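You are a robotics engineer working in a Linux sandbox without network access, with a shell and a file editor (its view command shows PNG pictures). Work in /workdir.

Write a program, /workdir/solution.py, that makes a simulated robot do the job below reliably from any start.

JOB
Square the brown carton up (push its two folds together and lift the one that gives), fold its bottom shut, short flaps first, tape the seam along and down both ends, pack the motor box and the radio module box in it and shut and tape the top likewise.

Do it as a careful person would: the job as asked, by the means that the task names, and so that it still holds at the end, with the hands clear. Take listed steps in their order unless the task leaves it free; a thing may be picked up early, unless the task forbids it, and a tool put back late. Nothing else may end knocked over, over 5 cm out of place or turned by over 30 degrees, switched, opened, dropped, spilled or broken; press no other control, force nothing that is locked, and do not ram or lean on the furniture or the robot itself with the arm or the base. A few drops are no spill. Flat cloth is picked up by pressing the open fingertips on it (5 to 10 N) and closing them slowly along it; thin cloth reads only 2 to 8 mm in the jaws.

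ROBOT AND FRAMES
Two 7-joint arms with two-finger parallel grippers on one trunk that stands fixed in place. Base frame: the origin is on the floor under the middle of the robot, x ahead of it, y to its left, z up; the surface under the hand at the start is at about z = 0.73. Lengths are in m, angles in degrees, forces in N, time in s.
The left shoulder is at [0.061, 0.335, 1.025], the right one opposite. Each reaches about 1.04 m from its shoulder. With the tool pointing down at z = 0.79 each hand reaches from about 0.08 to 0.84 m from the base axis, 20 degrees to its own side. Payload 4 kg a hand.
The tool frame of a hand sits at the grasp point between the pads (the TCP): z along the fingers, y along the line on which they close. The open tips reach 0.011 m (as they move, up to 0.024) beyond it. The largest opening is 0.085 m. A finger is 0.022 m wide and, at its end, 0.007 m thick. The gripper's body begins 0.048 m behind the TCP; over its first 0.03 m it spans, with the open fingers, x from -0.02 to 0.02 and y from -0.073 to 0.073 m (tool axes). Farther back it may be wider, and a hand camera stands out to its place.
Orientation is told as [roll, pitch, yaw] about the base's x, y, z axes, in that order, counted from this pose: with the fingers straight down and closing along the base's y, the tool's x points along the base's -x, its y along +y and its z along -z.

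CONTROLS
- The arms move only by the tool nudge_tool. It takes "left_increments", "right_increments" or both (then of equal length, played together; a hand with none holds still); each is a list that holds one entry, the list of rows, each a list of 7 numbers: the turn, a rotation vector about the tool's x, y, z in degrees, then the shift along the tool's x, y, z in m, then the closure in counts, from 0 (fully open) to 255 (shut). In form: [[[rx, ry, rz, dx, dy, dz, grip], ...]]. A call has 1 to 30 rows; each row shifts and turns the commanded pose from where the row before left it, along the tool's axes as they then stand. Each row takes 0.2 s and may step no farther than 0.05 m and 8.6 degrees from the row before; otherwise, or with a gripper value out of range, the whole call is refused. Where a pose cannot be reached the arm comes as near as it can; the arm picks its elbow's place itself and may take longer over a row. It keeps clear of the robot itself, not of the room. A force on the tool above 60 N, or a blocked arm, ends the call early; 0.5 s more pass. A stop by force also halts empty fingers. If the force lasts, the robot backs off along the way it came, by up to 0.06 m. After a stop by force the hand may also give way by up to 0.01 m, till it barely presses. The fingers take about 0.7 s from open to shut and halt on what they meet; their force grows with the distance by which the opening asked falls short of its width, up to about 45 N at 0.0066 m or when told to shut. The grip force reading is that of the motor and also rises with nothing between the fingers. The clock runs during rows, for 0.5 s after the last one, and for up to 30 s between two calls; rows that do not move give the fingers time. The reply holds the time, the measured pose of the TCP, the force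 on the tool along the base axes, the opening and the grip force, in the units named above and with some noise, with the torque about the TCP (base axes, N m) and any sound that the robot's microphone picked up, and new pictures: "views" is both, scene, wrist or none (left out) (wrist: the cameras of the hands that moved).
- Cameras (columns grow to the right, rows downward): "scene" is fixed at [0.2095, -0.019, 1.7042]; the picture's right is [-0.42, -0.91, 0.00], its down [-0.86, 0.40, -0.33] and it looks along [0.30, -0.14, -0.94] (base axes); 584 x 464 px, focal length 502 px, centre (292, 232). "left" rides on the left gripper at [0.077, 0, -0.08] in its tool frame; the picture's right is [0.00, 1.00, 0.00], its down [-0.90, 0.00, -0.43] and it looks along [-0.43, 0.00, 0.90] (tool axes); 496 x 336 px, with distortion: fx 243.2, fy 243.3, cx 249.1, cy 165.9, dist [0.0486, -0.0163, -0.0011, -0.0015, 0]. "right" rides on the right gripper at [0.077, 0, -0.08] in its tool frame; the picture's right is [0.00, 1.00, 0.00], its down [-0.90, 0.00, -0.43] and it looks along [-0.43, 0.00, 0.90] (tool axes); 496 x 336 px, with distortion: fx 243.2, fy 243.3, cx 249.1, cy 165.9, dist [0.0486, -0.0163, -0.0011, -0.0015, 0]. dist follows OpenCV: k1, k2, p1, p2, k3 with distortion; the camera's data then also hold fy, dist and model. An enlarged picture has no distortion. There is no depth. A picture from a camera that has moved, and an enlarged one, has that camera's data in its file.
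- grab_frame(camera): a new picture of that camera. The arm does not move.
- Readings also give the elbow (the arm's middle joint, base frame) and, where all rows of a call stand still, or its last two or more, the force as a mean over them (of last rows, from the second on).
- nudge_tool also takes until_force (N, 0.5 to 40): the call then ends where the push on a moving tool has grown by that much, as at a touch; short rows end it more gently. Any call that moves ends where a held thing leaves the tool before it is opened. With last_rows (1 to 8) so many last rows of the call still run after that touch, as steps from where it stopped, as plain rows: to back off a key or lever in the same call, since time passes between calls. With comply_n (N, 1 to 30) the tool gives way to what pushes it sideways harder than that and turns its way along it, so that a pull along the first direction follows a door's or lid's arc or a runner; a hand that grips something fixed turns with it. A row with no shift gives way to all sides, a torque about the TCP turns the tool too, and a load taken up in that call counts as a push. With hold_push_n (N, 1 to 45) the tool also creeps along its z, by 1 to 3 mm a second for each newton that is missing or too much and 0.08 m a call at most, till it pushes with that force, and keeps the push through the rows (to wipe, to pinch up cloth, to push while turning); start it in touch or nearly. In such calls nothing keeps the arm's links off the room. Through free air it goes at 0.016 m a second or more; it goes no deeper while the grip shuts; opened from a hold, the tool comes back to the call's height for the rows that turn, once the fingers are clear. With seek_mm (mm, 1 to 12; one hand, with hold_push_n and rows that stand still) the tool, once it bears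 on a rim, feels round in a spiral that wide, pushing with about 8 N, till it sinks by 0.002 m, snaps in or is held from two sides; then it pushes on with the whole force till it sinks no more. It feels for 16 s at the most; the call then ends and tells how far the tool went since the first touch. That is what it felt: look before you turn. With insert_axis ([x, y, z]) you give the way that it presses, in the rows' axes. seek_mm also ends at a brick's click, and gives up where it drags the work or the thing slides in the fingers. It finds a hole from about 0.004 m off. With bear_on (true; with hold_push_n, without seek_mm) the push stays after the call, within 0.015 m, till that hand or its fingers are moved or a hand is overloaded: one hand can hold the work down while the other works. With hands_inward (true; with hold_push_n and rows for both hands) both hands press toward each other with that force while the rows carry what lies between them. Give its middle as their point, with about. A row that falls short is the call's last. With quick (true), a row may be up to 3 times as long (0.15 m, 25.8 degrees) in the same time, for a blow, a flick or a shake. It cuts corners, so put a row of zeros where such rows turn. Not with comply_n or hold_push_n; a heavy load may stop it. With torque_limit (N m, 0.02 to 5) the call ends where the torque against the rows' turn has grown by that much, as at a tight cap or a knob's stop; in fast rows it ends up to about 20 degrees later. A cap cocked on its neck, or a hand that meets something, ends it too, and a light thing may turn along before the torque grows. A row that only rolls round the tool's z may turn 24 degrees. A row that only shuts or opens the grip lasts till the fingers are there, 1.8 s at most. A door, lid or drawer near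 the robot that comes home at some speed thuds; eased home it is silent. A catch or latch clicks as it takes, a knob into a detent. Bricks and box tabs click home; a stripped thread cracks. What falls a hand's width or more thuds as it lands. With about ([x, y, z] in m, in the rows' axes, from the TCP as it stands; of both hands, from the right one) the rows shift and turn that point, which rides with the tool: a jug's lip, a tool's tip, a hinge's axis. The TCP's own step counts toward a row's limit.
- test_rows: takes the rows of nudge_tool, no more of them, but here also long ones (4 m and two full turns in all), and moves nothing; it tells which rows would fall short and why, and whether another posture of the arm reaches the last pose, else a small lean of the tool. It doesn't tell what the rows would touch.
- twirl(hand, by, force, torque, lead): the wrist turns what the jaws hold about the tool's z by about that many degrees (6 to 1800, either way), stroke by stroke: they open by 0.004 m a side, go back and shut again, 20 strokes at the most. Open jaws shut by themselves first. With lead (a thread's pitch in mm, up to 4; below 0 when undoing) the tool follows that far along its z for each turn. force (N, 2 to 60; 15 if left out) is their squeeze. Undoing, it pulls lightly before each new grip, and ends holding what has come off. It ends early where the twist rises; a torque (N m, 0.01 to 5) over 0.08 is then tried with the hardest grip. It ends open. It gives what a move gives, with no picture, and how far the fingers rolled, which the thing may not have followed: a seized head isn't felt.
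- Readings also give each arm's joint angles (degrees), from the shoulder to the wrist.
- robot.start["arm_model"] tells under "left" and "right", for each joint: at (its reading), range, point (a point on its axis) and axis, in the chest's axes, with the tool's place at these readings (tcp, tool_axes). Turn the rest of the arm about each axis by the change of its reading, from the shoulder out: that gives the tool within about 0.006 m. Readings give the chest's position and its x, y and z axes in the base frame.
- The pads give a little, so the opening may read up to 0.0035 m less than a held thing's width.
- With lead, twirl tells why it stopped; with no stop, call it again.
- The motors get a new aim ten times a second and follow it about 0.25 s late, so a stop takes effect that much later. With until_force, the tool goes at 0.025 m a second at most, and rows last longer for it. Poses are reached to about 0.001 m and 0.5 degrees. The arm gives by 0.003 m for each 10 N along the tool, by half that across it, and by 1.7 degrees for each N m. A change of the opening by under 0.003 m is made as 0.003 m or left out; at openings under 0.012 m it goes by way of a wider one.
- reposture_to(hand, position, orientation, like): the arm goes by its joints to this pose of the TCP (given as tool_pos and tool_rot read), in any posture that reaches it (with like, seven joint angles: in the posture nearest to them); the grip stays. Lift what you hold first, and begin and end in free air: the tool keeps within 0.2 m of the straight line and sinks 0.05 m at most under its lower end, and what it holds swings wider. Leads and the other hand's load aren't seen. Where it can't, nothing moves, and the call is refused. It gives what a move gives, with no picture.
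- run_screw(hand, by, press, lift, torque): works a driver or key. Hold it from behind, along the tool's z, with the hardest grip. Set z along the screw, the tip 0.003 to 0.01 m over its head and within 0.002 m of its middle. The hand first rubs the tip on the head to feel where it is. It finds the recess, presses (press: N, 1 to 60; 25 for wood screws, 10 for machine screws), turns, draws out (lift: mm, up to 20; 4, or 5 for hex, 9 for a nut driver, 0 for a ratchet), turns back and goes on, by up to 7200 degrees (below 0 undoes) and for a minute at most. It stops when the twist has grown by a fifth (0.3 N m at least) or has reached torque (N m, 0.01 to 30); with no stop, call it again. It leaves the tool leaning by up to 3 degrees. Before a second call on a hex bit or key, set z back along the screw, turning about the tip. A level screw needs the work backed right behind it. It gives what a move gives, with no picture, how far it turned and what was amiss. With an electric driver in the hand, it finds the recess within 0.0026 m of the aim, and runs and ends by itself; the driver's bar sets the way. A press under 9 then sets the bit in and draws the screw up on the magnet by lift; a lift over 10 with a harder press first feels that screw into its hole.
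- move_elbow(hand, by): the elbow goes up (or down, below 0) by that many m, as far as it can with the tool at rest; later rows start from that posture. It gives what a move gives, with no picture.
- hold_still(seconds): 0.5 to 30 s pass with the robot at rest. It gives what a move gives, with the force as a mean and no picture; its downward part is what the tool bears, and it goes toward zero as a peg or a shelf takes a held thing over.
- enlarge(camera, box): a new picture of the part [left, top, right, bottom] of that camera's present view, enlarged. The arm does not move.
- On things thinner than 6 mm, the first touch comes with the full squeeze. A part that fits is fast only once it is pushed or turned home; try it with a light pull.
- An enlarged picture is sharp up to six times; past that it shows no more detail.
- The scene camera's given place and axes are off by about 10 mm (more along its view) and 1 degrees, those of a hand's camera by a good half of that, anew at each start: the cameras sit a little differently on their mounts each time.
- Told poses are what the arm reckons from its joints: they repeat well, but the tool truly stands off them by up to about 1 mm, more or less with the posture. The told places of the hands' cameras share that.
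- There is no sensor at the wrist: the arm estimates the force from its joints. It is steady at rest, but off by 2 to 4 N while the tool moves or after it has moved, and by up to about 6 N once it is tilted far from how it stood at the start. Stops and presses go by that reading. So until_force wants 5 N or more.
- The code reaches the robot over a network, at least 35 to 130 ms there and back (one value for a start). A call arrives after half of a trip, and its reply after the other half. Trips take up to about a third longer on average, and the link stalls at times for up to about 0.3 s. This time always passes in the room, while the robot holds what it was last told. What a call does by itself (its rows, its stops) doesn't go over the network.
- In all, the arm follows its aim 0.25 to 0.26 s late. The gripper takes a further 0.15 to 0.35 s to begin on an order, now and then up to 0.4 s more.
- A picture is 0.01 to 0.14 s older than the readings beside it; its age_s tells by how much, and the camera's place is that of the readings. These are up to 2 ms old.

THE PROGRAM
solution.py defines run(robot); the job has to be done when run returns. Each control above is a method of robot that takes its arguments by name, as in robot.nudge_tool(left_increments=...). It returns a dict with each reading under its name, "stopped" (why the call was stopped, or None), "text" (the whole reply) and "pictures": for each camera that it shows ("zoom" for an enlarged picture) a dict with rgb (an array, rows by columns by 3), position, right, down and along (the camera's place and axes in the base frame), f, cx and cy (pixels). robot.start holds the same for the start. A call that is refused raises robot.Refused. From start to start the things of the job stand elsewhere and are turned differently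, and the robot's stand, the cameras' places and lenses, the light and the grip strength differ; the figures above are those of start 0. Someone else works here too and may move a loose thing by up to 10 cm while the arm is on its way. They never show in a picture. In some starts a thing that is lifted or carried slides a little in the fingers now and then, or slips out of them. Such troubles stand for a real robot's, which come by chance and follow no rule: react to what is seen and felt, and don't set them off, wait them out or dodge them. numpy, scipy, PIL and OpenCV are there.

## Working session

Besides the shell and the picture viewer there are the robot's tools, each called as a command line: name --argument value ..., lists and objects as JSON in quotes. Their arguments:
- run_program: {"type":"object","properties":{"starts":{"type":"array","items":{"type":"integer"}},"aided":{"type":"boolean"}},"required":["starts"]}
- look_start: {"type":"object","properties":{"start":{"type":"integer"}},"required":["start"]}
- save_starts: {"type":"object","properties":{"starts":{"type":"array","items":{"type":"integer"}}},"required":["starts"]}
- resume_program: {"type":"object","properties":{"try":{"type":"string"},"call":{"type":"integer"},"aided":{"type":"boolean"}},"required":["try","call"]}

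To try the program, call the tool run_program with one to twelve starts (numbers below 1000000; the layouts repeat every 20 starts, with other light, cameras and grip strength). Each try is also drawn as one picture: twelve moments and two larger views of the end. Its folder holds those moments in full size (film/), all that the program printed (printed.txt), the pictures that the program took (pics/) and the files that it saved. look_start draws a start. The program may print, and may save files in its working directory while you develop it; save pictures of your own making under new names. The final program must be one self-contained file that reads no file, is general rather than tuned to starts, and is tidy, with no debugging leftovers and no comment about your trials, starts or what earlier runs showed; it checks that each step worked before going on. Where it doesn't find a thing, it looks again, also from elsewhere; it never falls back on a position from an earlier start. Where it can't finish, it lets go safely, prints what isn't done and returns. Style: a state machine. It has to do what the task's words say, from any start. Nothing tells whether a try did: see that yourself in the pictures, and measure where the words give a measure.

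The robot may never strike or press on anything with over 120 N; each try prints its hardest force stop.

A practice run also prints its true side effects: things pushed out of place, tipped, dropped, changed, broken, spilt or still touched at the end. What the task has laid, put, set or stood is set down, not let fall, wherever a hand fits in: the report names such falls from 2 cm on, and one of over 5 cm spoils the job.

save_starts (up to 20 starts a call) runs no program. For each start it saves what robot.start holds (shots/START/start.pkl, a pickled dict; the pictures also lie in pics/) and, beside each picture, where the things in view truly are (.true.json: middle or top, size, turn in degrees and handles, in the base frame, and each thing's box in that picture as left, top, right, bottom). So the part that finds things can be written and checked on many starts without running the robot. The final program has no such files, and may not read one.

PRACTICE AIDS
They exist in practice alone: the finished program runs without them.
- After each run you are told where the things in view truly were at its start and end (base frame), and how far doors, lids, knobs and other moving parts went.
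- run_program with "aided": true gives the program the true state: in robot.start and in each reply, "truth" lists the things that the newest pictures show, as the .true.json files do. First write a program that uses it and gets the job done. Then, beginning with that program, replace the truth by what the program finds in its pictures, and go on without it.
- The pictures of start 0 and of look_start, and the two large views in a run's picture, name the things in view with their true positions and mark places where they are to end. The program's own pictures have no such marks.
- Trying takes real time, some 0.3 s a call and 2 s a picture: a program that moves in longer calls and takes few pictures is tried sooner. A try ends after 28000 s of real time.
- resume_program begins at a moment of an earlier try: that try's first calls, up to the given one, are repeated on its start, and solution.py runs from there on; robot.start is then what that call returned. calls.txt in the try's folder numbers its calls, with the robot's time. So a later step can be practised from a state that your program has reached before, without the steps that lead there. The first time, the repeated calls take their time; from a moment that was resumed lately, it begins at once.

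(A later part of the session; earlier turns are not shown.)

```bash
cd /workdir; cat src/g_job.py
```

```text
# ------------------------------------------------------------------------------------ job

class State(Enum):
    SURVEY = "find the things"
    CLEAR = "move the boxes out of the way"
    ALIGN = "lay the flat carton ready"
    SQUARE = "square the carton up"
    STAND = "stand the carton bottom up"
    FOLD_SHORT = "fold the short flaps"
    FOLD_LONG = "fold the long flaps"
    TAPE = "tape the seam"
    CHECK_TAPE = "check the tape"
    TURN = "turn the carton upright"
    PACK = "pack the boxes"
    DONE = "done"


TRIES = 8
FOLDED = 25  # a flap that springs back to less than this has not been folded
SLOT = 0.043  # from the carton's middle to the place of a box in it
CARTON_FLOOR = 2 * CARD
SQUEEZE = 0.006


class Job:
    """The state machine. Each state is the method of its name and returns the next state."""

    def __init__(self, robot):
        self.robot = robot
        self.arms = Arms(robot)
        self.cameras = both(lambda hand: Camera(robot.start["pictures"][hand]))
        self.bench = None
        self.carton = self.gun = None
        self.gun_rest = None  # the grip with which the gun is to be put back
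        self.boxes = {}
        self.upright = False

    def run(self, state):
        visits = collections.Counter()
        while state is not State.DONE:
            visits[state, self.upright] += 1
            if visits[state, self.upright] > TRIES:
                break
            print(state.value)
            try:
                state = getattr(self, state.name.lower())()
            except (Setback, self.robot.Refused) as setback:
                print("setback:", setback)
                self.withdraw()
        self.withdraw()
        print("the carton is packed and taped" if state is State.DONE else "not done: " + self.undone(state))

    def undone(self, state):
        order = [step.value for step in State][:-1]
        closing = order[order.index(State.FOLD_SHORT.value):order.index(State.TURN.value)]
        steps = order + [step + " at the top" for step in closing]
        on_top = self.upright and state.value in closing
        return ", ".join(steps[steps.index(state.value + " at the top" * on_top):])

    # ---- looking

    def snap(self, hands=SIDE):
        return [View(self.robot.grab_frame(camera=hand)["pictures"][hand], self.cameras[hand]) for hand in hands]

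    def look(self, poses):
        self.rest(*filter(self.arms.tangled, poses))
        self.arms.travel({hand: self.arms.at_ease(hand, pose) for hand, pose in poses.items()})
        return self.snap(poses)

    def side_for(self, hand, target, offset):
        """The side of the target that lies so many degrees inward from the hand's shoulder."""
        return heading(bearing(self.arms.shoulder[hand] - target) + SIDE[hand] * offset)

    def overview(self):
        """Wide views of the whole table."""
        views = []
        for left, right in ((0.22, -0.15), (0.0, -0.37)):
            views += self.look({"left": viewing(vec(0.47, left, TABLE), heading(-105), 12, 0.45),
                                "right": viewing(vec(0.47, right, TABLE), heading(105), 12, 0.45)})
        return views

    def see(self, kinds, place, poses_for):
        """Look closely at a thing; if it is not near its last place, look over the table for it."""
        for attempt in range(4):
            sighting = recognise(self.look(poses_for(place, attempt)), kinds, place)
            if sighting.score > GOOD_FIT and sighting.place.near(place, 0.04, 360):
                return sighting
            place = sighting.place if sighting.score > POOR_FIT else spot(self.overview(), kinds[0])
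        raise Setback(f"the {kinds[0].name} was not recognised")

    def see_carton(self, *kinds):
        height = np.vstack(kinds[0].shape(*kinds[0].angles))[:, 2].max() / 2
        sighting = self.see(kinds, self.carton, lambda place, attempt: both(lambda hand: viewing(
            place.at(0, 0, height), heading(SIDE[hand] * (65 + 20 * (attempt % 2))), 45, 0.35 + 0.02 * attempt)))
        self.carton = sighting.place
        return sighting

    def see_standing(self, long_flaps, short_flaps):
        """Look at the standing carton, and bring it back to its site if it stands out of reach."""
        sighting = self.see_carton(*standing(self.upright, long_flaps, short_flaps))
        if self.bench.margin(self.carton) < min(self.bench.margin(self.bench.site), 0.01) - 0.015:
            height = 0.07 if self.upright else 0.087
            self.carry_carton(self.carton.at(0, 0, height), height, 0, TABLE + height + 0.02)
            sighting = self.see_carton(sighting.kind)
        return sighting

    def confirm(self, sighting, hands=SIDE):
        if not still_there(self.snap(hands), sighting):
            raise Setback(f"the {sighting.kind.name} has moved")

    # ---- moving

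    def rest(self, *hands, work=0.0):
        """Take these hands to their own sides, away from the work at this y."""
        if hands:
            self.arms.travel({hand: Pose(vec(0.45, SIDE[hand] * max(0.37, SIDE[hand] * work + 0.28), 1.06),
                                         leaning(heading(-SIDE[hand] * 30)), OPEN) for hand in hands})
        for hand in filter(self.arms.tangled, hands):
            self.arms.untangle(hand)

    def withdraw(self):
        """Put back what the hands hold, and take them out of the way."""
        try:
            self.arms.rise(1.0)
            if "right" in self.arms.carrying:
                self.return_gun()
            if "left" in self.arms.carrying:
                self.put_down("left", self.arms.carrying["left"])
            self.rest(*SIDE)
        except (Setback, self.robot.Refused) as setback:
            print("setback:", setback)

    def lower(self, poses):
        """Go down to these poses gently; anything met on the way is a setback."""
        if self.arms.move(poses, step=0.02, touch=14):
            raise Setback("a hand met something on its way down")

    def take(self, hand, grip, opening, name):
        """Close the hand on a thing that should be as wide as the grip."""
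        self.arms.move({hand: grip.opened(opening).shifted(0.06 * Z)})
        self.lower({hand: grip.opened(opening)})
        if abs(self.arms.grip(hand, SHUT if hand == "right" else grip.width - 0.01) - grip.width) > 0.007:
            self.arms.grip(hand, opening)
            raise Setback(f"the {name} is not in the fingers")
        self.arms.carrying[hand] = grip.opened(opening)

    def release(self, hand, pose):
        """Lower what the hand holds until it stands, and open the hand as the pose says."""
        self.arms.move({hand: pose.shifted(-0.001 * Z)}, step=0.004, touch=8)
        del self.arms.carrying[hand]
        self.arms.grip(hand, pose.width)

    def put_down(self, hand, pose):
        self.arms.travel({hand: pose.shifted(0.1 * Z)})
        self.arms.move({hand: pose.shifted(0.025 * Z)}, step=0.02)
        self.release(hand, pose)
        self.arms.rise(0.93, [hand])

    def carry_carton(self, pinch, end_height, angle, lift):
        """Pinch the carton at this point, turn it by the angle and set it down at the site."""
        arms, start = self.arms, Place(pinch, self.carton.yaw)
        end = self.bench.site.level(TABLE + end_height)
        for hand, pose in pinching_poses(Place(pinch + 0.16 * Z, start.yaw / 4), 0, 0.04).items():
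            arms.travel({hand: pose})
        arms.move(paths_of([pinching_poses(start, 0, gap) for gap in (0.03, 0.012)]), step=0.025)
        arms.move(pinching_poses(start, 0, -SQUEEZE), step=0.003, rest=2)
        stations = [(start.level(pinch[2] + 0.015), 0)]
        stations += [(Place(at_height(pinch + share * (end.centre - pinch), lift), start.yaw / 4), share * angle)
                     for share in np.linspace(0, 1, 2 + angle // 6)]
        stations += [(end.level(end.centre[2] + 0.012), angle)]
        arms.sweep(paths_of([pinching_poses(*station, -SQUEEZE) for station in stations]), step=0.015, turn=7)
        arms.move(pinching_poses(end, angle, -SQUEEZE), step=0.003, rest=2)
        self.carton = self.bench.site
        arms.move(pinching_poses(end, angle, 0.01), step=0.003)
        arms.move(paths_of([pinching_poses(end.level(end.centre[2] + 0.03), angle, 0.035),
                            pinching_poses(Place(at_height(end.centre, 1.0), end.yaw / 4), angle, 0.04)]))
        self.rest(*SIDE, work=end.centre[1])

    # ---- boxes

    def strain(self, grip, name):
        """How awkward it is for the left hand to hold a box like this."""
        fingers = grip.point + np.outer([1, -1], (grip.width / 2 + 0.016) * grip.axes[:, 1])
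        crowding = sum(max(0, 0.02 - (np.abs(place.local(fingers)[:, :2]) - vec(*BOXES[other][1][:2]) / 2)
                           .max(axis=1).min()) for other, place in self.boxes.items() if other != name)
        reach = self.arms.reach("left", grip.shifted(0.08 * Z))
        roll = abs(self.arms.posture("left", grip)[6])
        return (1 + grip.axes[2, 2] + max(0, roll - 130) / 100 + 10 * crowding + 20 * max(0, reach - 0.71)
                + 10 * max(0, 0.005 - self.bench.clearance(balls_of(grip)[1:])))

    def see_box(self, name):
        sighting = self.see(box_kinds(name), self.boxes[name], lambda place, attempt: {"left": viewing(
            place.at(0, 0, 0.02), self.side_for("left", place.centre, 70 - 140 * (attempt % 2)), 30, 0.3)})
        self.boxes[name] = sighting.place
        return sighting

    def grip_for(self, box):
        size = np.ptp(box.kind.shape()[0], axis=0)
        tips = box.place.at(0, 0, max(0.015, size[2] - 0.022))
        grips = []
        for quarter, lean in itertools.product(range(4), (0, -18, 18, -35, 35)):
            axes, width = leaning(heading(box.place.yaw + 90 * quarter), lean), size[1 - quarter % 2]
            if width < 0.06:
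                grips.append(Pose(tips - fingertip(width) * axes[:, 2], axes, width))
        return min(grips, key=lambda grip: self.strain(grip, box.kind.name))

    def pick_box(self, name):
        """Lift a box; give the grip as it would be with the box at the origin."""
        box = self.see_box(name)
        grip = self.grip_for(box)
        views = self.look({"left": grip.opened(OPEN).shifted(0.1 * Z)})
        closer = refine(views, box.kind, box.place)
        if closer.score < POOR_FIT or not closer.place.near(box.place, 0.008, 8):
            raise Setback(f"the {name} has moved")
        grip = grip.shifted((closer.place.centre - box.place.centre) / 2)
        self.take("left", grip, grip.width + 0.024, name)
        self.arms.rise(grip.point[2] + 0.08, ["left"])
        return grip.shifted(-(box.place.centre + closer.place.centre) / 2)

    @staticmethod
    def regrip(grip, centre, yaw):
        """The same grip on a box that stands at this centre, with the hand's camera on this side."""
        turn = spin(Z, yaw - bearing(grip.axes[:, 0]))
        return Pose(centre + turn @ grip.point, turn @ grip.axes, grip.width)

    def park_box(self, name, grip):
        parking = self.bench.parking_spot([place.centre for other, place in self.boxes.items() if other != name])
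        grip = min((self.regrip(grip, parking.centre, yaw) for yaw in (0, 90, -90, 180)),
                   key=lambda grip: self.strain(grip, name))
        self.put_down("left", grip.opened(grip.width + 0.024))
        self.boxes[name] = Place(parking.centre, bearing(grip.axes[:, 0]))

    # ---- the states

    def survey(self):
        for camera in self.cameras.values():
            camera.error = np.zeros(7)
        views = self.overview()
        flat = recognise(views, [FLAT], spot(views, FLAT))
        centre = np.maximum(flat.place.centre, (0.45, -0.25, 0))
        for hand, other in itertools.permutations(SIDE):
            self.rest(other, work=centre[1])
            for offset, slant, distance in ((60, 30, 0.38), (140, 8, 0.28), (220, 8, 0.4), (290, 35, 0.33)):
                views += self.look({hand: viewing(centre, self.side_for(hand, centre, offset), slant, distance)})
        flat = refine(views, FLAT, flat_by_slits(views, flat.place), calibrate=True)
        if flat.score < 0.7:
            raise Setback("the flat carton was not recognised")
        self.carton, self.gun = flat.place, spot(views, GUN)
        self.bench = Bench(views, self.arms.shoulder, self.carton, self.gun)
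        self.arms.evasion = lambda hand, pose: self.bench.evasion(pose, hand == "right" and hand in self.arms.carrying)
        self.boxes = {name: spot(views, box_kinds(name)[0]) for name in BOXES}
        return State.CLEAR

    def clear(self):
        self.rest("right")
        for name in sorted(BOXES, key=lambda name: -self.boxes[name].centre[1]):
            if self.boxes[name].centre[1] < self.bench.flat_place.centre[1] + 0.28:
                self.park_box(name, self.pick_box(name))
        return State.ALIGN

    def align(self):
        flat, goal = self.see_carton(FLAT), self.bench.flat_place
        if self.carton.near(goal, 0.02, 6):
            return State.SQUARE
        for hand, pose in pressing_poses(self.carton, 0.1).items():
            self.arms.travel({hand: pose})
        self.confirm(flat)
        self.lower(pressing_poses(self.carton, 0.006))
        self.arms.move(pressing_poses(self.carton, -0.006), step=0.003, rest=2)
        corners = CORNER_SIGNS * vec(0.17, 0.12, 0)
        path = [Place(vec(self.carton.centre[0], goal.centre[1], TABLE), self.carton.yaw)]
        path += [goal._replace(yaw=yaw) for yaw in np.linspace(self.carton.yaw, goal.yaw, 20)]
        path = [self.bench.drawn_back(place, corners, 0.01) for place in path]
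        self.arms.move(paths_of([pressing_poses(place, -0.006) for place in path]), step=0.01, rest=1)
        self.carton = goal
        self.arms.rise(0.86)
        return State.SQUARE

    def square(self):
        """Push the folds together, lift the left one, and bend it over so far that it springs back square."""
        arms = self.arms
        sighting = self.see_carton(FLAT, TUBE)
        shear, flat = 0, self.carton
        if sighting.kind is TUBE:
            shear = min(round(sighting.angles[0]), 88)
            flat = Place(self.carton.at(0, HALF_LENGTH * (1 - cosd(shear))), self.carton.yaw - 90)
        elif not flat.near(self.bench.flat_place, 0.025, 8):
            return State.ALIGN

        def lifting(angles):
            return [squaring_poses(flat, angle)["left"] for angle in angles]

        ready = squaring_poses(flat, shear, back=0.014)
        arms.rise(ready["left"].point[2] + 0.1)
        arms.travel(both(lambda hand: ready[hand].shifted(0.1 * Z)))
        self.confirm(sighting)
        self.lower(both(lambda hand: ready[hand].shifted(0.008 * Z * (shear > 0))))
        arms.move(squaring_poses(flat, shear), step=0.003, rest=2)
        if not shear:
            arms.move(paths_of([squaring_poses(flat, angle) for angle in (0.3, 0.6, 1, 1.5, 2, 3, 4, 5, 6)]), rest=2)
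        arms.move(paths_of([squaring_poses(flat, angle) for angle in np.linspace(max(shear, 7), 88, 44 - shear // 2 + 1)]), rest=2)
        away = squaring_poses(flat, 88, back=0.02)["right"]
        arms.move({"right": [away, away.shifted(0.1 * Z + 0.05 * flat.e), away.shifted(0.15 * Z + 0.2 * flat.e)]})
        arms.move({"left": lifting([*range(90, 131, 2), *range(131, 140)])}, rest=3)
        arms.move({"left": lifting(range(138, 89, -2))}, rest=3)
        arms.move({"left": arms.aim["left"].shifted(0.05 * Z)}, step=0.005)
        arms.rise(1.0)
        self.carton = Place(flat.at(HALF_LENGTH, 0), flat.yaw + 90)
        return State.STAND

    def stand(self):
        sighting = self.see_carton(TUBE, FLAT, *standing(False, [0], [0]))
        if sighting.kind is FLAT or sighting.angles[0] < 85 and sighting.kind is TUBE:
            return State.SQUARE
        if sighting.kind is TUBE:
            offset = LONG_CREASE - 0.015
            self.carry_carton(self.carton.at(-offset, 0, HALF_LENGTH + CARD), MIDDLE[False] + offset, 90, TABLE + 0.2)
        return State.FOLD_SHORT

    def fold_short(self):
        arms = self.arms
        sighting = self.see_standing([0], [0, 60])
        top = self.carton.level(TOP[self.upright])

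        def folding(*span):
            return both(lambda hand: [short_flap_pose(top, hand, angle) for angle in range(*span)])

        for hand in SIDE:
            arms.travel({hand: short_flap_pose(top, hand, -25).shifted(0.05 * Z)})
        self.confirm(sighting)
        self.lower(folding(-25, 88, 7))
        arms.move(folding(94, 123, 7), rest=2, touch=12)
        arms.move(folding(100, 51, -12))
        arms.rise(top.centre[2] + 0.1)
        return State.FOLD_LONG

    def fold_long(self):
        """Fold one long flap while the short ones are kept down, then the other, and press both flat."""
        arms = self.arms
        sighting = self.see_standing([0, 45], [60, 0])
        if sighting.angles[1::2].min() < FOLDED:
            return State.FOLD_SHORT
        top = self.carton.level(TOP[self.upright])
        angles = {"right": sighting.angles[0], "left": sighting.angles[2]}
        start = both(lambda hand: long_flap_pose(top, hand, angles[hand]))

        def folding(hand, *span):
            return [long_flap_pose(top, hand, angle) for angle in np.linspace(*span)]

        def fold(hand):
            arms.move({hand: start[hand].shifted(0.05 * Z)})
            self.lower({hand: start[hand].shifted(0.014 * Z)})
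            arms.move({hand: folding(hand, angles[hand], 68, 16)}, step=0.005, rest=1)

        arms.travel({"right": start["right"].shifted(0.06 * Z - 0.05 * top.n)})
        arms.travel({"left": keeping_pose(top, 0.11)})
        self.confirm(sighting)
        if max(angles.values()) < FOLDED:
            self.lower({"left": keeping_pose(top, -0.024)})
            fold("right")
            arms.move({"left": keeping_pose(top, 0.11)})
            fold("left")
        else:
            for hand in sorted(SIDE, key=angles.get, reverse=True):
                fold(hand)
        arms.move(both(lambda hand: folding(hand, 70, 95, 6)), rest=2)
        arms.move(both(lambda hand: folding(hand, 85, 45, 5)))
        arms.move(both(lambda hand: arms.aim[hand].shifted(0.1 * Z + 0.04 * SIDE[hand] * top.n)))
        return State.TAPE

    def tape(self):
        sighting = self.see_standing([45, 90, 0], [70])
        if sighting.angles[::2].min() < FOLDED:
            return State.FOLD_LONG
        self.run_gun(sighting, self.straighten_gun(self.pick_gun()))
        self.return_gun()
        return State.CHECK_TAPE

    def gun_seat(self):
        return seat_of_gun(*self.snap(["right"]), self.arms.measured("right"))

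    def gun_hover(self):
        return gun_pose(self.carton.level(1.04), 0, 0, 40)

    def pick_gun(self):
        """Bring the gun over the carton; give the seat that it had before it was lifted."""
        arms = self.arms
        self.rest("left", work=self.carton.centre[1] + 0.05)
        gun = self.see([GUN], self.gun, lambda place, attempt: {"right": viewing(
            place.at(0, 0, 0.03), heading(100 - 30 * attempt), 25, 0.33)})
        views = self.look({"right": viewing(gun.place.at(0.03, 0, 0.03), gun.place.e, 8, 0.27)})
        closer = refine(views, GUN, gun.place)
        self.gun = closer.place
        if closer.score < GOOD_FIT or not closer.place.near(gun.place, 0.008, 5):
            raise Setback("the tape gun has moved")
        grip = Pose(self.gun.at(0, 0, GUN_GRIP_HEIGHT), leaning(self.gun.e), GUN_HANDLE_WIDTH)
        arms.travel({"right": grip.opened(0.06).shifted(0.1 * Z)})
        self.confirm(closer, ["right"])
        self.take("right", grip, 0.06, GUN.name)
        self.gun_rest = self.gun_rest or arms.carrying["right"]
        seat = self.gun_seat()
        arms.move({"right": hoisting_poses(grip)}, step=0.02)
        arms.travel({"right": arms.at_ease("right", grip.level(1.08))})
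        arms.travel({"right": self.gun_hover()})
        return seat

    def straighten_gun(self, first):
        """Push a gun that has drooped back toward its first seat; give how far its roller stays off."""
        arms, holder = self.arms, self.arms.aim["right"]
        seat, gap = self.gun_seat(), 0.004
        if seat.droop - first.droop > 2:
            arms.travel({"left": straightening_pose(holder, 0.02 + 0.13 * sind(seat.droop))})
            for _ in range(4):
                arms.move({"left": straightening_pose(holder, gap)}, step=0.006, rest=1)
                seat = self.gun_seat()
                if seat.droop - first.droop < 1:
                    break
                gap -= 0.9 * SIDE_PLATE[0] * sind(min(seat.droop - first.droop, 8))
            arms.move({"left": straightening_pose(holder, 0.08)}, step=0.02)
            seat = self.gun_seat()
        offset = seat.moved(ROLLER) - first.moved(ROLLER)
        if abs(seat.droop - first.droop) > 4 or np.linalg.norm(offset) > 0.02:
            raise Setback("the tape gun has slid in the fingers")
        return offset

    def run_gun(self, sighting, offset):
        """Lay one strip up the far wall, along the seam and down the near wall, and cut it."""
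        arms, top = self.arms, self.carton.level(TOP[self.upright])

        def guide(poses, **pace):
            arms.raise_elbows("right")
            arms.move({"right": [pose.shifted(-pose.axes @ offset) for pose in poses]}, **pace)

        def swing(*stations, **pace):
            guide([gun_pose(top, *station) for station in stations], **pace)

        def roll(*stations, **pace):
            guide([rolling_pose(top, *station) for station in stations], **pace)

        arms.travel({"left": viewing(top.centre, heading(85), 50, 0.4)})
        self.confirm(sighting, ["left"])
        swing((0.135, 0.08, FAR_SLOPE), (0.126, -TAPE_LEG, FAR_SLOPE), step=0.025, turn=6)
        arms.travel({"left": straddling_pose(top, 0.09)})
        arms.move({"left": straddling_pose(top, -0.009)}, step=0.006, rest=2)
        arms.heard.clear()
        roll((END_WALL, -TAPE_LEG, 0, FAR_SLOPE, 6), step=0.004, rest=2)
        roll((END_WALL, -0.005, 0, FAR_SLOPE, 6), (END_WALL, -0.003, 30, FAR_SLOPE, 4), step=0.005)
        swing((0.108, 0.012, FAR_SLOPE), (0.094, 0.0135, FAR_SLOPE), step=0.005)
        roll((0.089, 0, 90, FAR_SLOPE, 8), (0.04, 0, 90, FAR_SLOPE, 8), step=0.005, rest=2)
        arms.move({"left": [straddling_pose(top, 0.03), straddling_pose(top, 0.06).shifted(0.14 * top.n)]}, step=0.02)
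        arms.travel({"left": steadying_pose(top, 0.04, 0.09)})
        arms.move({"left": [steadying_pose(top, 0.01), steadying_pose(top, -0.011)]}, step=0.005, rest=2)
        roll(*[(along, 0, 90, np.interp(along, [-0.1, 0.04], [NEAR_SLOPE, FAR_SLOPE]), 7)
               for along in np.linspace(0.03, -0.1, 14)], step=0.006, turn=3, rest=1)
        swing((-0.118, 0.006, NEAR_SLOPE), (-0.124, -0.002, NEAR_SLOPE), (-0.124, -0.01, NEAR_SLOPE), step=0.004)
        roll((-END_WALL, -0.01, 180, NEAR_SLOPE, 7.5), step=0.004, rest=1)
        roll((-END_WALL, -TAPE_LEG, 180, NEAR_SLOPE, 7.5), step=0.005, rest=1)
        roll((-END_WALL, -TAPE_LEG, 180, 46, 6), (-END_WALL, -TAPE_LEG, 180, 56, 4), turn=3, rest=1)
        swing((-0.135, -TAPE_LEG, 55), (-0.135, 0.04, 55), step=0.025)

    def return_gun(self):
        arms, way_down = self.arms, hoisting_poses(self.gun_rest)[:0:-1]
        arms.rise(1.0, ["left"])
        self.rest("left", work=self.carton.centre[1] + 0.05)
        if arms.aim["right"].axes[2, 2] > -0.9:
            arms.travel({"right": self.gun_hover()})
        arms.travel({"right": arms.at_ease("right", self.gun_rest.level(1.08))})
        arms.travel({"right": way_down[0]})
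        arms.move({"right": way_down}, step=0.01)
        self.release("right", self.gun_rest)
        self.gun, self.gun_rest = Place(at_height(self.gun_rest.point, TABLE), bearing(self.gun_rest.axes[:, 0])), None
        arms.rise(0.93, ["right"])

    def check_tape(self):
        self.see_carton(*standing(self.upright, [90], [90]))
        top = self.carton.level(TOP[self.upright])
        ends = both(lambda hand: end_for(top, hand))
        views = self.look(both(lambda hand: viewing(top.at(0, 0, -0.02) + 0.07 * ends[hand],
                                                    unit(ends[hand] + 1.2 * SIDE[hand] * top.n), 55, 0.27)))
        seam = np.array([top.at(along, 0) for along in np.linspace(-0.09, 0.09, 19)])
        shares = [tape_share(views, seam, 0.048 * top.n)]
        for end, view in zip(ends.values(), views):
            leg = np.array([top.at(0, 0, -down) + END_WALL * end for down in np.linspace(0.012, 0.04, 8)])
            shares.append(tape_share([view], leg, 0.048 * top.n))
        print("tape", shares)
        return State.DONE if self.upright else State.TURN

    def turn(self):
        self.see_carton(*standing(False, [90], [90]))
        self.carry_carton(at_height(self.carton.centre, TOP[False] - 0.083), 0.083, 180, TABLE + 0.17)
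        self.upright = True
        return State.PACK

    def pack(self):
        """Look what the carton holds, and set the next box down in its free half."""
        arms = self.arms
        sighting = self.see_standing([0], [0])
        arms.travel({"right": viewing(self.carton.at(0, 0, 0.08), heading(-60), 45, 0.42)})
        inside = contents(self.look({"left": viewing(self.carton.at(0, 0, 0.04), self.carton.n, 5, 0.33)}), self.carton)
        outside = [name for name in BOXES if name not in inside]
        if not outside:
            return State.FOLD_SHORT
        name = outside[0]
        grip = self.pick_box(name)
        if grip.axes[2, 2] > -0.99:
            self.park_box(name, grip)
            return State.PACK
        end = -1 if sum(inside.values()) > 0 else 1
        grip = self.regrip(grip, self.carton.at(end * SLOT, 0, CARTON_FLOOR), bearing(-end * self.carton.e))
        arms.travel({"left": arms.aim["left"].level(0.97)})
        arms.travel({"left": grip.level(0.97)})
        self.confirm(sighting, ["right"])
        arms.move({"left": grip.level(0.97)})
        self.lower({"left": grip.shifted(0.025 * Z)})
        self.release("left", grip.opened(grip.width + 0.012))
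        self.boxes[name] = Place(at_height(grip.point, TABLE), self.carton.yaw)
        arms.move({"left": arms.aim["left"].level(0.97)}, step=0.02)
        return State.PACK


def run(robot):
    Job(robot).run(State.SURVEY)
```

```bash
cd /workdir; cat src/d_models.py; cat dev/hook.py; cat dev/x_far.py dev/x.py
```

```text
# --------------------------------------------------------------------------------- things

CARD = 0.0035
HALF_LENGTH, HALF_WIDTH, HALF_HEIGHT = 0.1, 0.07, 0.05
FLAP = 0.071
# From the middle of the carton's height to the creases of its long and short flaps.
LONG_CREASE, SHORT_CREASE = 0.0485, 0.0445
# Height of the carton's middle and of its upper end, upright and upside down.
MIDDLE = {True: HALF_HEIGHT, False: LONG_CREASE + FLAP}
TOP = {upright: TABLE + middle + HALF_HEIGHT for upright, middle in MIDDLE.items()}
BOXES = {"radio module box": ("green", (0.095, 0.052, 0.032)),
         "motor box": ("blue", (0.056, 0.056, 0.04))}
# The tape gun is gripped across its handle; its parts are given in the axes of that tool.
GUN_GRIP_HEIGHT, GUN_HANDLE_WIDTH = 0.029, 0.02
ROLL, ROLL_RADIUS = vec(0.083, -0.028, 0), 0.055
ROLLER, ROLLER_RADIUS = vec(0.1885, 0.0335, 0), 0.012
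SIDE_PLATE = vec(0.085, -0.01, GUN_GRIP_HEIGHT)
MOST_DROOP = 38
CORNER_SIGNS = np.array([(x, y, z) for x in (-1, 1) for y in (-1, 1) for z in (-1, 1)])


class Kind(NamedTuple):
    """A thing in one of its states: its colours, and its solids as they depend on some angles."""
    name: str
    colours: tuple
    shape: Callable
    angles: tuple = ()
    yaws: range = range(-90, 90, 5)


class Sighting(NamedTuple):
    kind: Kind
    place: Place
    angles: np.ndarray
    score: float

    @property
    def solids(self):
        return placed(self.kind.shape(*self.angles), self.place)


def block(middle, *half_edges):
    return middle + CORNER_SIGNS @ np.array(half_edges)


def placed(shape, place):
    axes = spin(Z, place.yaw)
    return [solid @ axes.T + place.centre for solid in shape]


def carton_panels(shear, upper=(0, 0, 0, 0), lower=0):
    """Walls and flaps around the z axis; upper and lower are the angles of the flaps.

    The walls come in the order right, far, left, near. A square carton has a shear of 90.
    """
    length, width = HALF_LENGTH * X, HALF_WIDTH * heading(shear)
    panels = []
    for index, (middle, half) in enumerate(((-width, length), (length, width),
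                                            (width, -length), (-length, -width))):
        out = unit(vec(half[1], -half[0], 0))
        middle = middle + CARD / 2 * out
        crease = SHORT_CREASE if index % 2 else LONG_CREASE
        panels.append(block(middle, half, CARD / 2 * out, crease * Z))
        for up, angle in ((Z, upper[index]), (-Z, lower)):
            flap = FLAP / 2 * (up * cosd(angle) - out * sind(angle))
            panels.append(block(middle + crease * up + flap, half - CARD * unit(half), flap,
                                CARD / 2 * (out * cosd(angle) + up * sind(angle))))
    return panels


def flat_shape():
    """The carton as it comes: x from fold to fold, with the short panel on top at -x."""
    axes = np.column_stack([X, Z, -Y])
    return [panel @ axes.T + (CARD + HALF_WIDTH * sind(2)) * Z for panel in carton_panels(2)]


def tube_shape(shear):
    """The opened carton on a short wall, with x along the tube; at a low shear it leans to +y."""
    axes = np.column_stack([Z, Y, -X]) @ spin(Z, 90 - shear)
    return [panel @ axes.T + (CARD + HALF_LENGTH * sind(shear)) * Z for panel in carton_panels(shear)]


def standing(upright, long_flaps, short_flaps):
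    """The carton on its shut bottom or upside down, with each upper flap at any of its angles."""
    def shape(*flaps):
        return [panel + MIDDLE[upright] * Z for panel in carton_panels(90, flaps, 90 * upright)]
    return [Kind("upright carton" if upright else "upturned carton", ("card", "tape"), shape, flaps)
            for flaps in itertools.product(long_flaps, short_flaps, repeat=2)]


def gun_shape():
    """The red parts of the tape gun: the hub of its roll and its handle."""
    hub = np.array([vec(ROLL[0], -ROLL[1], 0.0535) + 0.037 * heading(angle)
                    for angle in range(0, 360, 15)])
    return [hub, block(vec(-0.0415, 0, 0.028), 0.0635 * X, GUN_HANDLE_WIDTH / 2 * Y, 0.0135 * Z)]


def box_kinds(name):
    """The box on each of its faces, with its longer side along x."""
    colour, (length, width, height) = BOXES[name]
    sizes = dict.fromkeys([(length, width, height), (length, height, width), (width, height, length)])
    return [Kind(name, (colour,), lambda size=size: [block(size[2] / 2 * Z, *np.diag(size) / 2)])
            for size in sizes]


FLAT = Kind("flat carton", ("card",), flat_shape)
TUBE = Kind("opened carton", ("card",), tube_shape, (90,))
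GUN = Kind("tape gun", ("red",), gun_shape, yaws=range(-180, 180, 5))


def refine(views, kind, place, calibrate=False):
    """The sighting that fits the views best, starting from this place."""
    def place_of(values):
        return Place(vec(values[0], values[1], place.centre[2]), values[2])

    values, score = fit(views, kind.colours,
                        lambda values: placed(kind.shape(*values[3:]), place_of(values)),
                        vec(*place.centre[:2], place.yaw, *kind.angles),
                        vec(0.03, 0.03, 10, *[8] * len(kind.angles)), calibrate)
    return Sighting(kind, place_of(values), values[3:], score)


def recognise(views, kinds, place, radius=0.13):
    """The best sighting of any of these kinds, at this place or else within the radius."""
    def best(sightings):
        return max(sightings, key=lambda sighting: sighting.score)

    sighting = best(refine(views, kind, place) for kind in kinds)
    if sighting.score < 0.8:
        sighting = best([sighting] + [refine(views, kind, search(
            views, kind.colours, kind.shape(*kind.angles), place.centre, kind.yaws, radius)) for kind in kinds[:3]])
    return refine(views, FLAT, flat_by_slits(views, sighting.place)) if sighting.kind is FLAT else sighting


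def spot(views, kind):
    """Roughly where the views agree on a patch of the thing's colour and size."""
    corners = np.vstack(kind.shape(*kind.angles))
    area = cv2.contourArea(cv2.convexHull(corners[:, :2].astype(np.float32)))
    patches = [patch for view in views for patch in view.patches(kind.colours, TABLE + corners[:, 2].mean())
               if 0.15 * area < patch.area < 5 * area and patch.middle[0] > 0.18]
    if not patches:
        raise Setback(f"the {kind.name} was not found")
    middles, areas = np.array([patch.middle for patch in patches]), vec(*(patch.area for patch in patches))
    votes = np.minimum(areas, area) * (np.linalg.norm(middles - middles[:, None], axis=2) < 0.7 * area ** 0.5)
    return Place(at_height(np.average(middles, axis=0, weights=votes[votes.sum(axis=1).argmax()]), TABLE), 0)


def flat_by_slits(views, place):
    """Of the two yaws at which a flat carton fits, the one at which its slits look darkest."""
    def brightness(place):
        slits = np.array([[place.at(along, side * across, 0.011) for side in (1, -1)
                           for across in np.linspace(0.06, 0.11, 8)]
                          for along in np.arange(-0.045, -0.015, 0.001)])
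        return sum(view.sample(view.light, view.project(slits), 1).mean(axis=1).min() for view in views)
    return min((Place(place.centre, wrap(place.yaw + turn + 90) - 90) for turn in (0, 180)), key=brightness)


def still_there(views, sighting):
    """Whether the views show the thing's outline where it was sighted."""
    expected = found = 0
    for view in views:
        outline = Outline(view, sighting.solids)
        expected += len(outline.pixels)
        distance = np.linalg.norm(view.position - np.vstack(sighting.solids), axis=1).min()
        outline.snap(view.mask(sighting.kind.colours), round(0.007 * view.focal[0] / max(distance, 0.1)))
        found += len(outline.pixels)
    return (found + 10) / (expected + 10) > 0.65


class Seat(NamedTuple):
    """How the gun sits in the hand: how far it has slid, and by what angle its nose has drooped."""
    slide: np.ndarray
    droop: float

    def moved(self, points):
        return points @ spin(Y, self.droop) + self.slide


def seat_of_gun(view, hand):
    """The gun's seat, going by a view from the camera of the hand that holds it in this pose."""
    shape = [(solid - GUN_GRIP_HEIGHT * Z) * (1, -1, -1) for solid in gun_shape()]

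    def solids(values):
        return [hand.point + Seat(values[:3], values[3]).moved(solid) @ hand.axes.T for solid in shape]

    values, score = max((fit([view], GUN.colours, solids, vec(slide, 0, 0, droop), vec(0.006, 0.002, 0.003, 20))
                         for slide in (0, -0.006, 0.006) for droop in range(-8, 50, 4)), key=lambda found: found[1])
    if score < POOR_FIT:
        raise Setback("the tape gun does not sit in the hand")
    return Seat(values[:3], values[3])


def contents(views, carton):
    """For each box that the views show in the open carton, its place along it."""
    places = {name: carton.local(patch.middle) for name, (colour, _) in BOXES.items() for view in views
              for patch in view.patches((colour,), TABLE + 0.04)[:1] if patch.area > 0.0008}
    return {name: along for name, (along, across, _) in places.items()
            if abs(along) < HALF_LENGTH and abs(across) < HALF_WIDTH}


def tape_share(views, points, aside):
    """The share of these points at which some view shows tape, going by the bare card aside of them."""
    def tan(view, points):
        pixels = view.project(points)
        return np.where(view.sample(view.hidden, pixels, 1) > 0, np.nan, view.sample(view.chroma, pixels).sum(axis=1))

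    taped = [tan(view, points + share * aside) - np.fmin(tan(view, points + aside), tan(view, points - aside)) > 0.2
             for view in views for share in (-0.25, 0.25)]
    return np.any(taped, axis=0).mean()




# ---- DEV HOOK
import pickle as _pk, traceback as _tb, time as _time, os as _os
np.set_printoptions(precision=3, suppress=True, linewidth=200)
_VERBOSE=True; _T={}; _LOG=[]; _N=[0]; _FRESH=set()
import sys as _sys, types as _types
_m=_types.ModuleType('sol'); _sys.modules['sol']=_m
for _c in (Place,Camera,Bench,Pose): _c.__module__='sol'; setattr(_m,_c.__name__,_c)
class _Spy:
    def __init__(s,r):
        s._r=r; s.start=dict(r.start); s.Refused=r.Refused; s.note(r.start)
        if s.start['time_s']>0.5:
            z=_pk.load(open('/workdir/shots/0/start.pkl','rb')); s.start.setdefault('arm_model',z['arm_model']); s.start.update(pictures=z['pictures'])
            s.start.setdefault('chest position',z['chest position'])
    def note(s,r):
        t=r.get('truth')
        if t:
            t=t['things'] if isinstance(t,dict) else t
            _T.update({x['name']:x for x in t}); _FRESH.update(x['name'] for x in t)
    def __getattr__(s,n):
        def f(**k):
            _N[0]+=1; r=getattr(s._r,n)(**k); s.note(r)
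            if r.get('time_s',0)>1700: raise _Abort()
            if n=='reposture_to': print(f'      [{_N[0]}] reposture',k['hand'],[int(q) for q in r[k['hand']+'_joint angles']])
            if n=='grab_frame': _LOG.append((_N[0],k['camera'],r['pictures'][k['camera']]))
            for l in r['text'].split('\n'):
                if 'short by' in l or (l.startswith('heard') and set(l[7:].split(', '))-{'rip'}): print(f'      [{_N[0]}]',l[:150])
            if r.get('stopped'): print(f'      [{_N[0]}] stop:',r['stopped'][:130])
            return r
        return f
def _truth(kind):
    if kind.name in BOXES: t=_T[kind.name]; return vec(*t['centre']),t['yaw'],90
    if kind is GUN: t=_T['red tape gun']; return vec(*t['centre'])+spin(Z,t['yaw'])@vec(-0.047,-0.017,0),t['yaw'],360
    t=_T['brown carton']
    if kind is FLAT: return vec(*t['centre'])+0.07*heading(t['yaw']),t['yaw'],360
    if 'brown carton back wall' in _T and 'brown carton back wall' in _FRESH: return (vec(*t['centre'])+vec(*_T['brown carton back wall']['centre']))/2,t['yaw'],90
    return vec(*t['centre']),t['yaw'],90
def _flaps(): return ' '.join(sorted(''.join(w[0] for w in k.split()[2:]).upper()+f"{t['now']:.0f}" for k,t in _T.items() if 'now' in t and k in _FRESH))
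_recognise=recognise
def recognise(views,kinds,place,radius=0.13):
    t0=_time.process_time(); s=_recognise(views,kinds,place,radius); e=''
    try: c,y,p=_truth(s.kind); e=f"err {(1000*(s.place.centre-c))[:2].round(1)} {wrap(s.place.yaw-y,p):.1f} "+(_flaps() if len(s.angles) and (s.score<0.8 or _VERBOSE) else '')
    except KeyError: pass
    print(f"   [{_N[0]}] saw {s.kind.name} {s.place.centre[:2]} {s.place.yaw:.1f} {s.angles.round(0)} q={s.score:.2f} moved {1000*np.linalg.norm(s.place.centre-place.centre):.0f} {e} ({_time.process_time()-t0:.1f}s)")
    _FRESH.clear(); return s
def _wrap_state(name):
    f=getattr(Job,name)
    def g(self):
        a=self.arms; print(f"   [{_N[0]}] t={a.reading['time_s']:.0f}",*[[int(q) for q in a.reading[h+'_joint angles']] for h in SIDE])
        try: _pk.dump({k:v for k,v in self.__dict__.items() if k not in('robot','arms')}|{'state':name},open(f'job_{_N[0]}.pkl','wb'))
        except Exception as e: print('pickle',e)
        try: r=f(self)
        except Setback as e:
            _SETBACKS[0]+=1
            if _SETBACKS[0]>=_MAXSET: print('setback',e); raise _Abort()
            print('      at',[(x.name,x.lineno) for x in _tb.extract_tb(e.__traceback__)[1:4]],*[(a.measured(h).point,[int(q) for q in a.reading[h+'_joint angles']]) for h in SIDE]); raise
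        if name=='survey':
            b=self.bench; print('   cams',*[(c.error*[1000,1000,1000,1,1,1,1]).round(1) for c in self.cameras.values()]); print(f'   edge {b.edge:.3f} leaflet',b.leaflet.centre[:2],b.leaflet.yaw,round(b.leaflet_half_width,3),'cloth',None if b.cloth is None else b.cloth.ravel(),'flat',b.flat_place.centre[:2],'site',b.site.centre[:2],b.site.yaw,round(b.margin(b.site),3))
        if name=='tape': print('   heard',{k:a.heard.count(k) for k in set(a.heard)})
        return r
    setattr(Job,name,g)
for _s in State:
    if hasattr(Job,_s.name.lower()): _wrap_state(_s.name.lower())
_run=run
def _show(a,tag=''):
    print('     ',tag,*[f"{h[0]} lag {(1000*a.lag(h)).round(1)} F {a.force(h).round(1)} w {a.measured(h).width}" for h in SIDE],_flaps())
def _resumed(robot,run,n):
    job=Job(robot); d=_pk.load(open(f'/workdir/runs/{run}/job_{n}.pkl','rb')); st=d.pop('state'); job.__dict__.update(d); _N[0]=n
    if job.bench: job.arms.evasion=lambda hand,pose: job.bench.evasion(pose,hand=='right' and hand in job.arms.carrying)
    for h in SIDE:
        if job.arms.aim[h].width>0.083: job.arms.aim[h]=job.arms.aim[h].opened(OPEN)
    return job,State[st.upper()]
class _Abort(BaseException): pass
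_SETBACKS=[0]; _MAXSET=6
def run(robot):
    out=_sys.stdout; _sys.stdout=open('log.txt','w',buffering=1)
    try:
        if 'experiment' in globals(): experiment(_Spy(robot))
        else: _run(_Spy(robot))
    except _Abort: print('ABORTED')
    except Exception: _tb.print_exc(file=_sys.stdout); print('CRASH',file=out)
    finally: _sys.stdout=out; _pk.dump(_LOG,open('views.pkl','wb')); _pk.dump(_ROWS,open('rows.pkl','wb'))
_move=Arms.move
def _move2(self,paths,step=0.04,turn=8.0,rest=0,touch=None):
    r=_move(self,paths,step,turn,rest,touch)
    if max(np.linalg.norm(self.lag(h)) for h in paths)>0.006 or max(np.linalg.norm(self.force(h)) for h in paths)>9:
        fr=_sys._getframe(2); print(f'      [{_N[0]}] {fr.f_code.co_name}',*[f"{h[0]} lag {(1000*self.lag(h)).round(0)} F {self.force(h).round(0)}" for h in paths])
    return r
Arms.move=_move2
_still=still_there
def still_there(views,sighting):
    ex=fo=0
    for view in views:
        o=Outline(view,sighting.solids); ex+=len(o.pixels); d=np.linalg.norm(view.position-np.vstack(sighting.solids),axis=1).min()
        o.snap(view.mask(sighting.kind.colours),round(0.007*view.focal[0]/max(d,0.1))); fo+=len(o.pixels)
    print(f'      [{_N[0]}] confirm {sighting.kind.name} {fo}/{ex}'); return _still(views,sighting)
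_ROWS=[]; _play=Arms._play
def _play2(self,rows,limits):
    before={h:(tuple(self.aim[h]),self.reading[h+'_joint angles']) for h in SIDE}; _play(self,rows,limits)
    _ROWS.append((_N[0],before,[{h:tuple(p) for h,p in r.items()} for r in rows],{h:self.reading[h+'_joint angles'] for h in SIDE},self.reading['stopped']))
    for h in rows[0]:
        q=self.reading[h+'_joint angles']
        if self.reading[h+'_elbow'][2]<0.98 or abs(q[5])>112 or max(abs(q[i]) for i in(0,2,4,6))>168: print(f'      [{_N[0]}] joints',h,[int(x) for x in q],'elbow',self.reading[h+'_elbow'])
Arms._play=_play2

def _state(job,robot,tag,save=False):
    a=job.arms; top=job.carton.level(TOP[job.upright]); B=spin(Z,top.yaw); _FRESH.clear(); pic=robot.grab_frame(camera='scene')
    m=a.measured('right'); roller=top.local(m.point+m.axes@ROLLER); t=_T['brown carton']; c=top.local(vec(*t['centre']))
    slope=math.degrees(math.atan2(-m.axes[2,0],m.axes[:,0]@top.e))
    print(tag,'roller',(1000*roller).round(1),round(slope,1),'FR',(a.force('right')@B).round(1),'M',(vec(*a.reading['right_moment'])@B).round(2),'FL',(a.force('left')@B).round(1),'wall',(1000*c).round(),t['yaw'],'gun',(1000*top.local(vec(*_T['red tape gun']['centre']))).round(),a.heard,_flaps() if save else ''); a.heard.clear()
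_SEATS=[]
_move3=Arms.move
def _move4(self,paths,step=0.04,turn=8.0,rest=0,touch=None):
    n=len(self.heard); r=_move3(self,paths,step,turn,rest,touch); fr=_sys._getframe(1)
    if fr.f_code.co_name in('guide','run_gun'):
        top=fr.f_locals['top'] if 'top' in fr.f_locals else fr.f_back.f_locals['top']; B=spin(Z,top.yaw); m=self.measured('right'); roller=top.local(m.point+m.axes@ROLLER)
        print(f'        [{_N[0]}] roller',(1000*roller).round(),round(math.degrees(math.atan2(-m.axes[2,0],m.axes[:,0]@top.e))),'FR',(self.force('right')@B).round(1),'FL',(self.force('left')@B).round(1),'w',m.width,' '.join(self.heard[n:]))
        if _SEATS and 'right' in paths: _SEATS[0].gun_seat()
    return r
Arms.move=_move4
_cont=contents
def contents(views,carton):
    r=_cont(views,carton); print('   inside',r,{n:(1000*carton.local(vec(*_T[n]['centre']))).round() for n in BOXES if n in _T}); return r

_seat=seat_of_gun
def seat_of_gun(view,hand):
    s=_seat(view,hand); t=_T.get('red tape gun')
    print(f'      [{_N[0]}] seat',(1000*s.slide).round(1),round(s.droop,1),'roller',(1000*(s.moved(ROLLER)-ROLLER)).round(1),'true centre',t and (1000*(vec(*t['centre'])-hand.point)@hand.axes).round(1)); return s

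def experiment(robot):
    job,st=_resumed(robot,'059_start12',211); arms=job.arms
    job.see_standing([45,90,0],[70]); offset=job.straighten_gun(job.pick_gun()); top=job.carton.level(TOP[False]); B=spin(Z,top.yaw)
    def go(poses,tag,**k):
        arms.move({'right':[p.shifted(-p.axes@offset) for p in poses]},**k); m=arms.measured('right'); a=arms.aim['right']
        print(tag,'roller',(1000*top.local(m.point+m.axes@(ROLLER+offset))).round(),'F',(arms.force('right')@B).round(1),'Mz',(vec(*arms.reading['right_moment'])@m.axes).round(2)[2],'lag',(1000*arms.lag('right')@B).round(1),turn_between(a.axes,m.axes).round(1)[2],'w',m.width,'g',arms.reading['right_grasp_force'],arms.heard); arms.heard.clear()
    arms.travel({"left": viewing(top.centre, heading(85), 50, 0.4)})
    go([gun_pose(top,0.135,0.08,92),gun_pose(top,0.126,-0.05,92)],'out',step=0.025,turn=6)
    arms.travel({"left": straddling_pose(top, 0.09)}); arms.move({"left": straddling_pose(top, -0.009)}, step=0.006, rest=2)
    for slope,Fs,across in ((101,(2,4,6),-0.03),(92,(3,6,9,12),0.03),(101,(8,11,14),0.0)):
        sh=across*top.n; z=-0.05 if across else -0.09
        go([gun_pose(top,0.128,z,slope).shifted(sh)],f'--{slope}',step=0.01,rest=3)
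        for F in Fs: go([rolling_pose(top,END_WALL,z,0,slope,F).shifted(sh)],F,step=0.004,rest=3)
        job.gun_seat()
        go([rolling_pose(top,END_WALL,z+0.035,0,slope,F).shifted(sh)],'up',step=0.005,rest=3)
        go([gun_pose(top,0.14,z+0.035,slope).shifted(sh)],'off',step=0.005,rest=3); job.gun_seat()
    go([gun_pose(top,0.135,0.1,92)],'out',step=0.025)
    arms.rise(1.0,['left']); job.look({'left':viewing(top.at(0.1,0,-0.05),unit(top.e+1.2*top.n),55,0.27)})

def experiment(robot):
    job,st=_resumed(robot,'059_start12',211); arms=job.arms
    _N[0]=301; job.carton=Place(vec(0.47,-0.031,TABLE),20); top=job.carton.level(TOP[False])
    job.rest('right')
    for out,slant in ((unit(-top.e+0.8*top.n),55),(unit(-0.25*top.e+top.n),60)):
        job.look({'left':viewing(top.at(-0.104,0,-0.03),out,slant,0.24)})
        p=robot.enlarge(camera='left',box=[148,20,348,170])['pictures']['zoom']; _LOG.append((_N[0],'zoom',p))
```

```bash
cd /workdir; ls runs | tail -30; ls runs/059_start2 runs/059_start2/film; cat runs/059_start2/printed.txt | head -20; cat start0/pics/000_scene.json | head -50; ls shots/0 shots/0/pics; cat shots/0/pics/*scene*.true.json | head -120
```

```text
057_start3
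057_start4
058_start0
059_start1
059_start12
059_start15
059_start2
059_start3
059_start7
060_start12
061_start0
061_start1
061_start12
061_start15
061_start2
061_start3
061_start4
061_start5
061_start6
061_start7
061_start8
061_start9
062_start12
063_start12
064_start12
065_start12
066_start12
067_start12
068_start12
069_start12
runs/059_start2:
calls.txt
film
film.png
job_0.pkl
job_103.pkl
job_125.pkl
job_152.pkl
job_170.pkl
job_193.pkl
job_254.pkl
job_261.pkl
job_289.pkl
job_326.pkl
job_363.pkl
job_371.pkl
job_389.pkl
job_411.pkl
job_43.pkl
job_435.pkl
job_493.pkl
job_87.pkl
log.txt
pics
printed.txt
rows.pkl
solution.py
views.pkl

runs/059_start2/film:
00_0s.png
01_37s.png
02_73s.png
03_111s.png
04_156s.png
05_222s.png
06_278s.png
07_390s.png
08_544s.png
09_675s.png
10_788s.png
11_901s.png
{"position": [0.2095, -0.019, 1.7042], "right": [-0.4196, -0.9077, 0.0], "down": [-0.8556, 0.3955, -0.3341], "along": [0.3033, -0.1402, -0.9425], "f": 501.9, "cx": 292.0, "cy": 232.0, "age_s": 0.031}shots/0:
pics
start.pkl

shots/0/pics:
000_left.json
000_left.png
000_left.true.json
000_right.json
000_right.png
000_right.true.json
000_scene.json
000_scene.png
000_scene.true.json
{"time_s": 0.0, "things": [{"name": "brown carton", "centre": [0.425, -0.204, 0.732], "size": [0.2, 0.096, 0.004], "yaw": -88.0, "tilt": 0, "foot_top_z": [0.73, 0.733]}, {"name": "motor box", "centre": [0.496, 0.079, 0.75], "size": [0.056, 0.056, 0.04], "yaw": 68.0, "tilt": 0, "foot_top_z": [0.73, 0.77], "box": [165, 261, 199, 296]}, {"name": "brown carton inside", "top": [0.383, -0.205, 0.803], "size": [0.188, 0.128], "yaw": -88.0}, {"name": "radio module box", "centre": [0.693, 0.027, 0.746], "size": [0.095, 0.052, 0.032], "yaw": 99.0, "tilt": 0, "foot_top_z": [0.73, 0.762], "box": [143, 159, 199, 208]}, {"name":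 "brown carton back wall", "centre": [0.429, -0.344, 0.741], "moves": "turns", "axis": [-1.0, -0.03, 0.0], "pivot": [0.432, -0.444, 0.739], "now": 178.0, "shut_open": [90.0, 0.0], "box": [336, 182, 446, 265]}, {"name": "brown carton back top flap", "centre": [0.513, -0.342, 0.741], "handles": [[0.54, -0.341, 0.741]], "moves": "turns", "axis": [-0.03, 1.0, 0.0], "pivot": [0.477, -0.343, 0.741], "now": 0.0, "shut_open": [90.0, 0.0], "box": [321, 155, 420, 222]}, {"name": "brown carton front top flap", "centre": [0.509, -0.202, 0.732], "handles": [[0.536, -0.201, 0.732]], "moves": "turns", "axis": [0.03, -1.0, 0.0], "pivot": [0.473, -0.203, 0.732], "now": 0.0, "shut_open": [90.0, 0.0], "box": [260, 194, 337, 231]}, {"name": "brown carton back bottom flap", "centre": [0.345, -0.346, 0.741], "handles": [[0.319, -0.379, 0.741]], "moves": "turns", "axis": [0.03, -1.0, 0.0], "pivot": [0.381, -0.345, 0.741], "now": 0.0, "shut_open": [90.0, 0.0], "box": [361, 222, 464, 295]}, {"name": "brown carton left wall", "centre": [0.424, -0.174, 0.738], "moves": "turns", "axis": [-1.0, -0.03, 0.0], "pivot": [0.426, -0.244, 0.739], "now": 2.0, "shut_open": [90.0, 0.0], "box": [274, 224, 358, 295]}, {"name": "brown carton left top flap", "centre": [0.504, -0.172, 0.738], "handles": [[0.532, -0.171, 0.738]], "moves": "turns", "axis": [-0.03, 1.0, -0.03], "pivot": [0.469, -0.173, 0.738], "now": 0.0, "shut_open": [90.0, 0.0], "box": [261, 196, 336, 254]}, {"name": "folded orange t-shirt", "centre": [0.49, 0.268, 0.761], "size": [0.215, 0.244, 0.021], "yaw": -89.0, "tilt": 0, "foot_top_z": [0.749, 0.773], "box": [20, 269, 155, 403]}, {"name": "brown carton front bottom flap", "centre": [0.341, -0.206, 0.732], "handles": [[0.313, -0.175, 0.732]], "moves": "turns", "axis": [-0.03, 1.0, 0.0], "pivot":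 [0.377, -0.205, 0.732], "now": 0.0, "shut_open": [90.0, 0.0], "box": [297, 265, 402, 329]}, {"name": "brown carton left bottom flap", "centre": [0.345, -0.176, 0.738], "handles": [[0.318, -0.199, 0.739]], "moves": "turns", "axis": [0.03, -1.0, 0.03], "pivot": [0.38, -0.175, 0.738], "now": 0.0, "shut_open": [90.0, 0.0], "box": [297, 263, 375, 327]}, {"name": "carton leaflet", "centre": [0.827, -0.284, 0.863], "size": [0.42, 0.193, 0.265], "yaw": -94.0, "tilt": 0, "foot_top_z": [0.73, 0.995], "box": [155, 0, 384, 148]}, {"name": "red tape gun", "centre": [0.511, -0.629, 0.759], "size": [0.307, 0.125, 0.058], "yaw": 0.0, "tilt": 0, "foot_top_z": [0.73, 0.788], "handles": [[0.417, -0.646, 0.759]], "box": [457, 60, 547, 194]}]}
```

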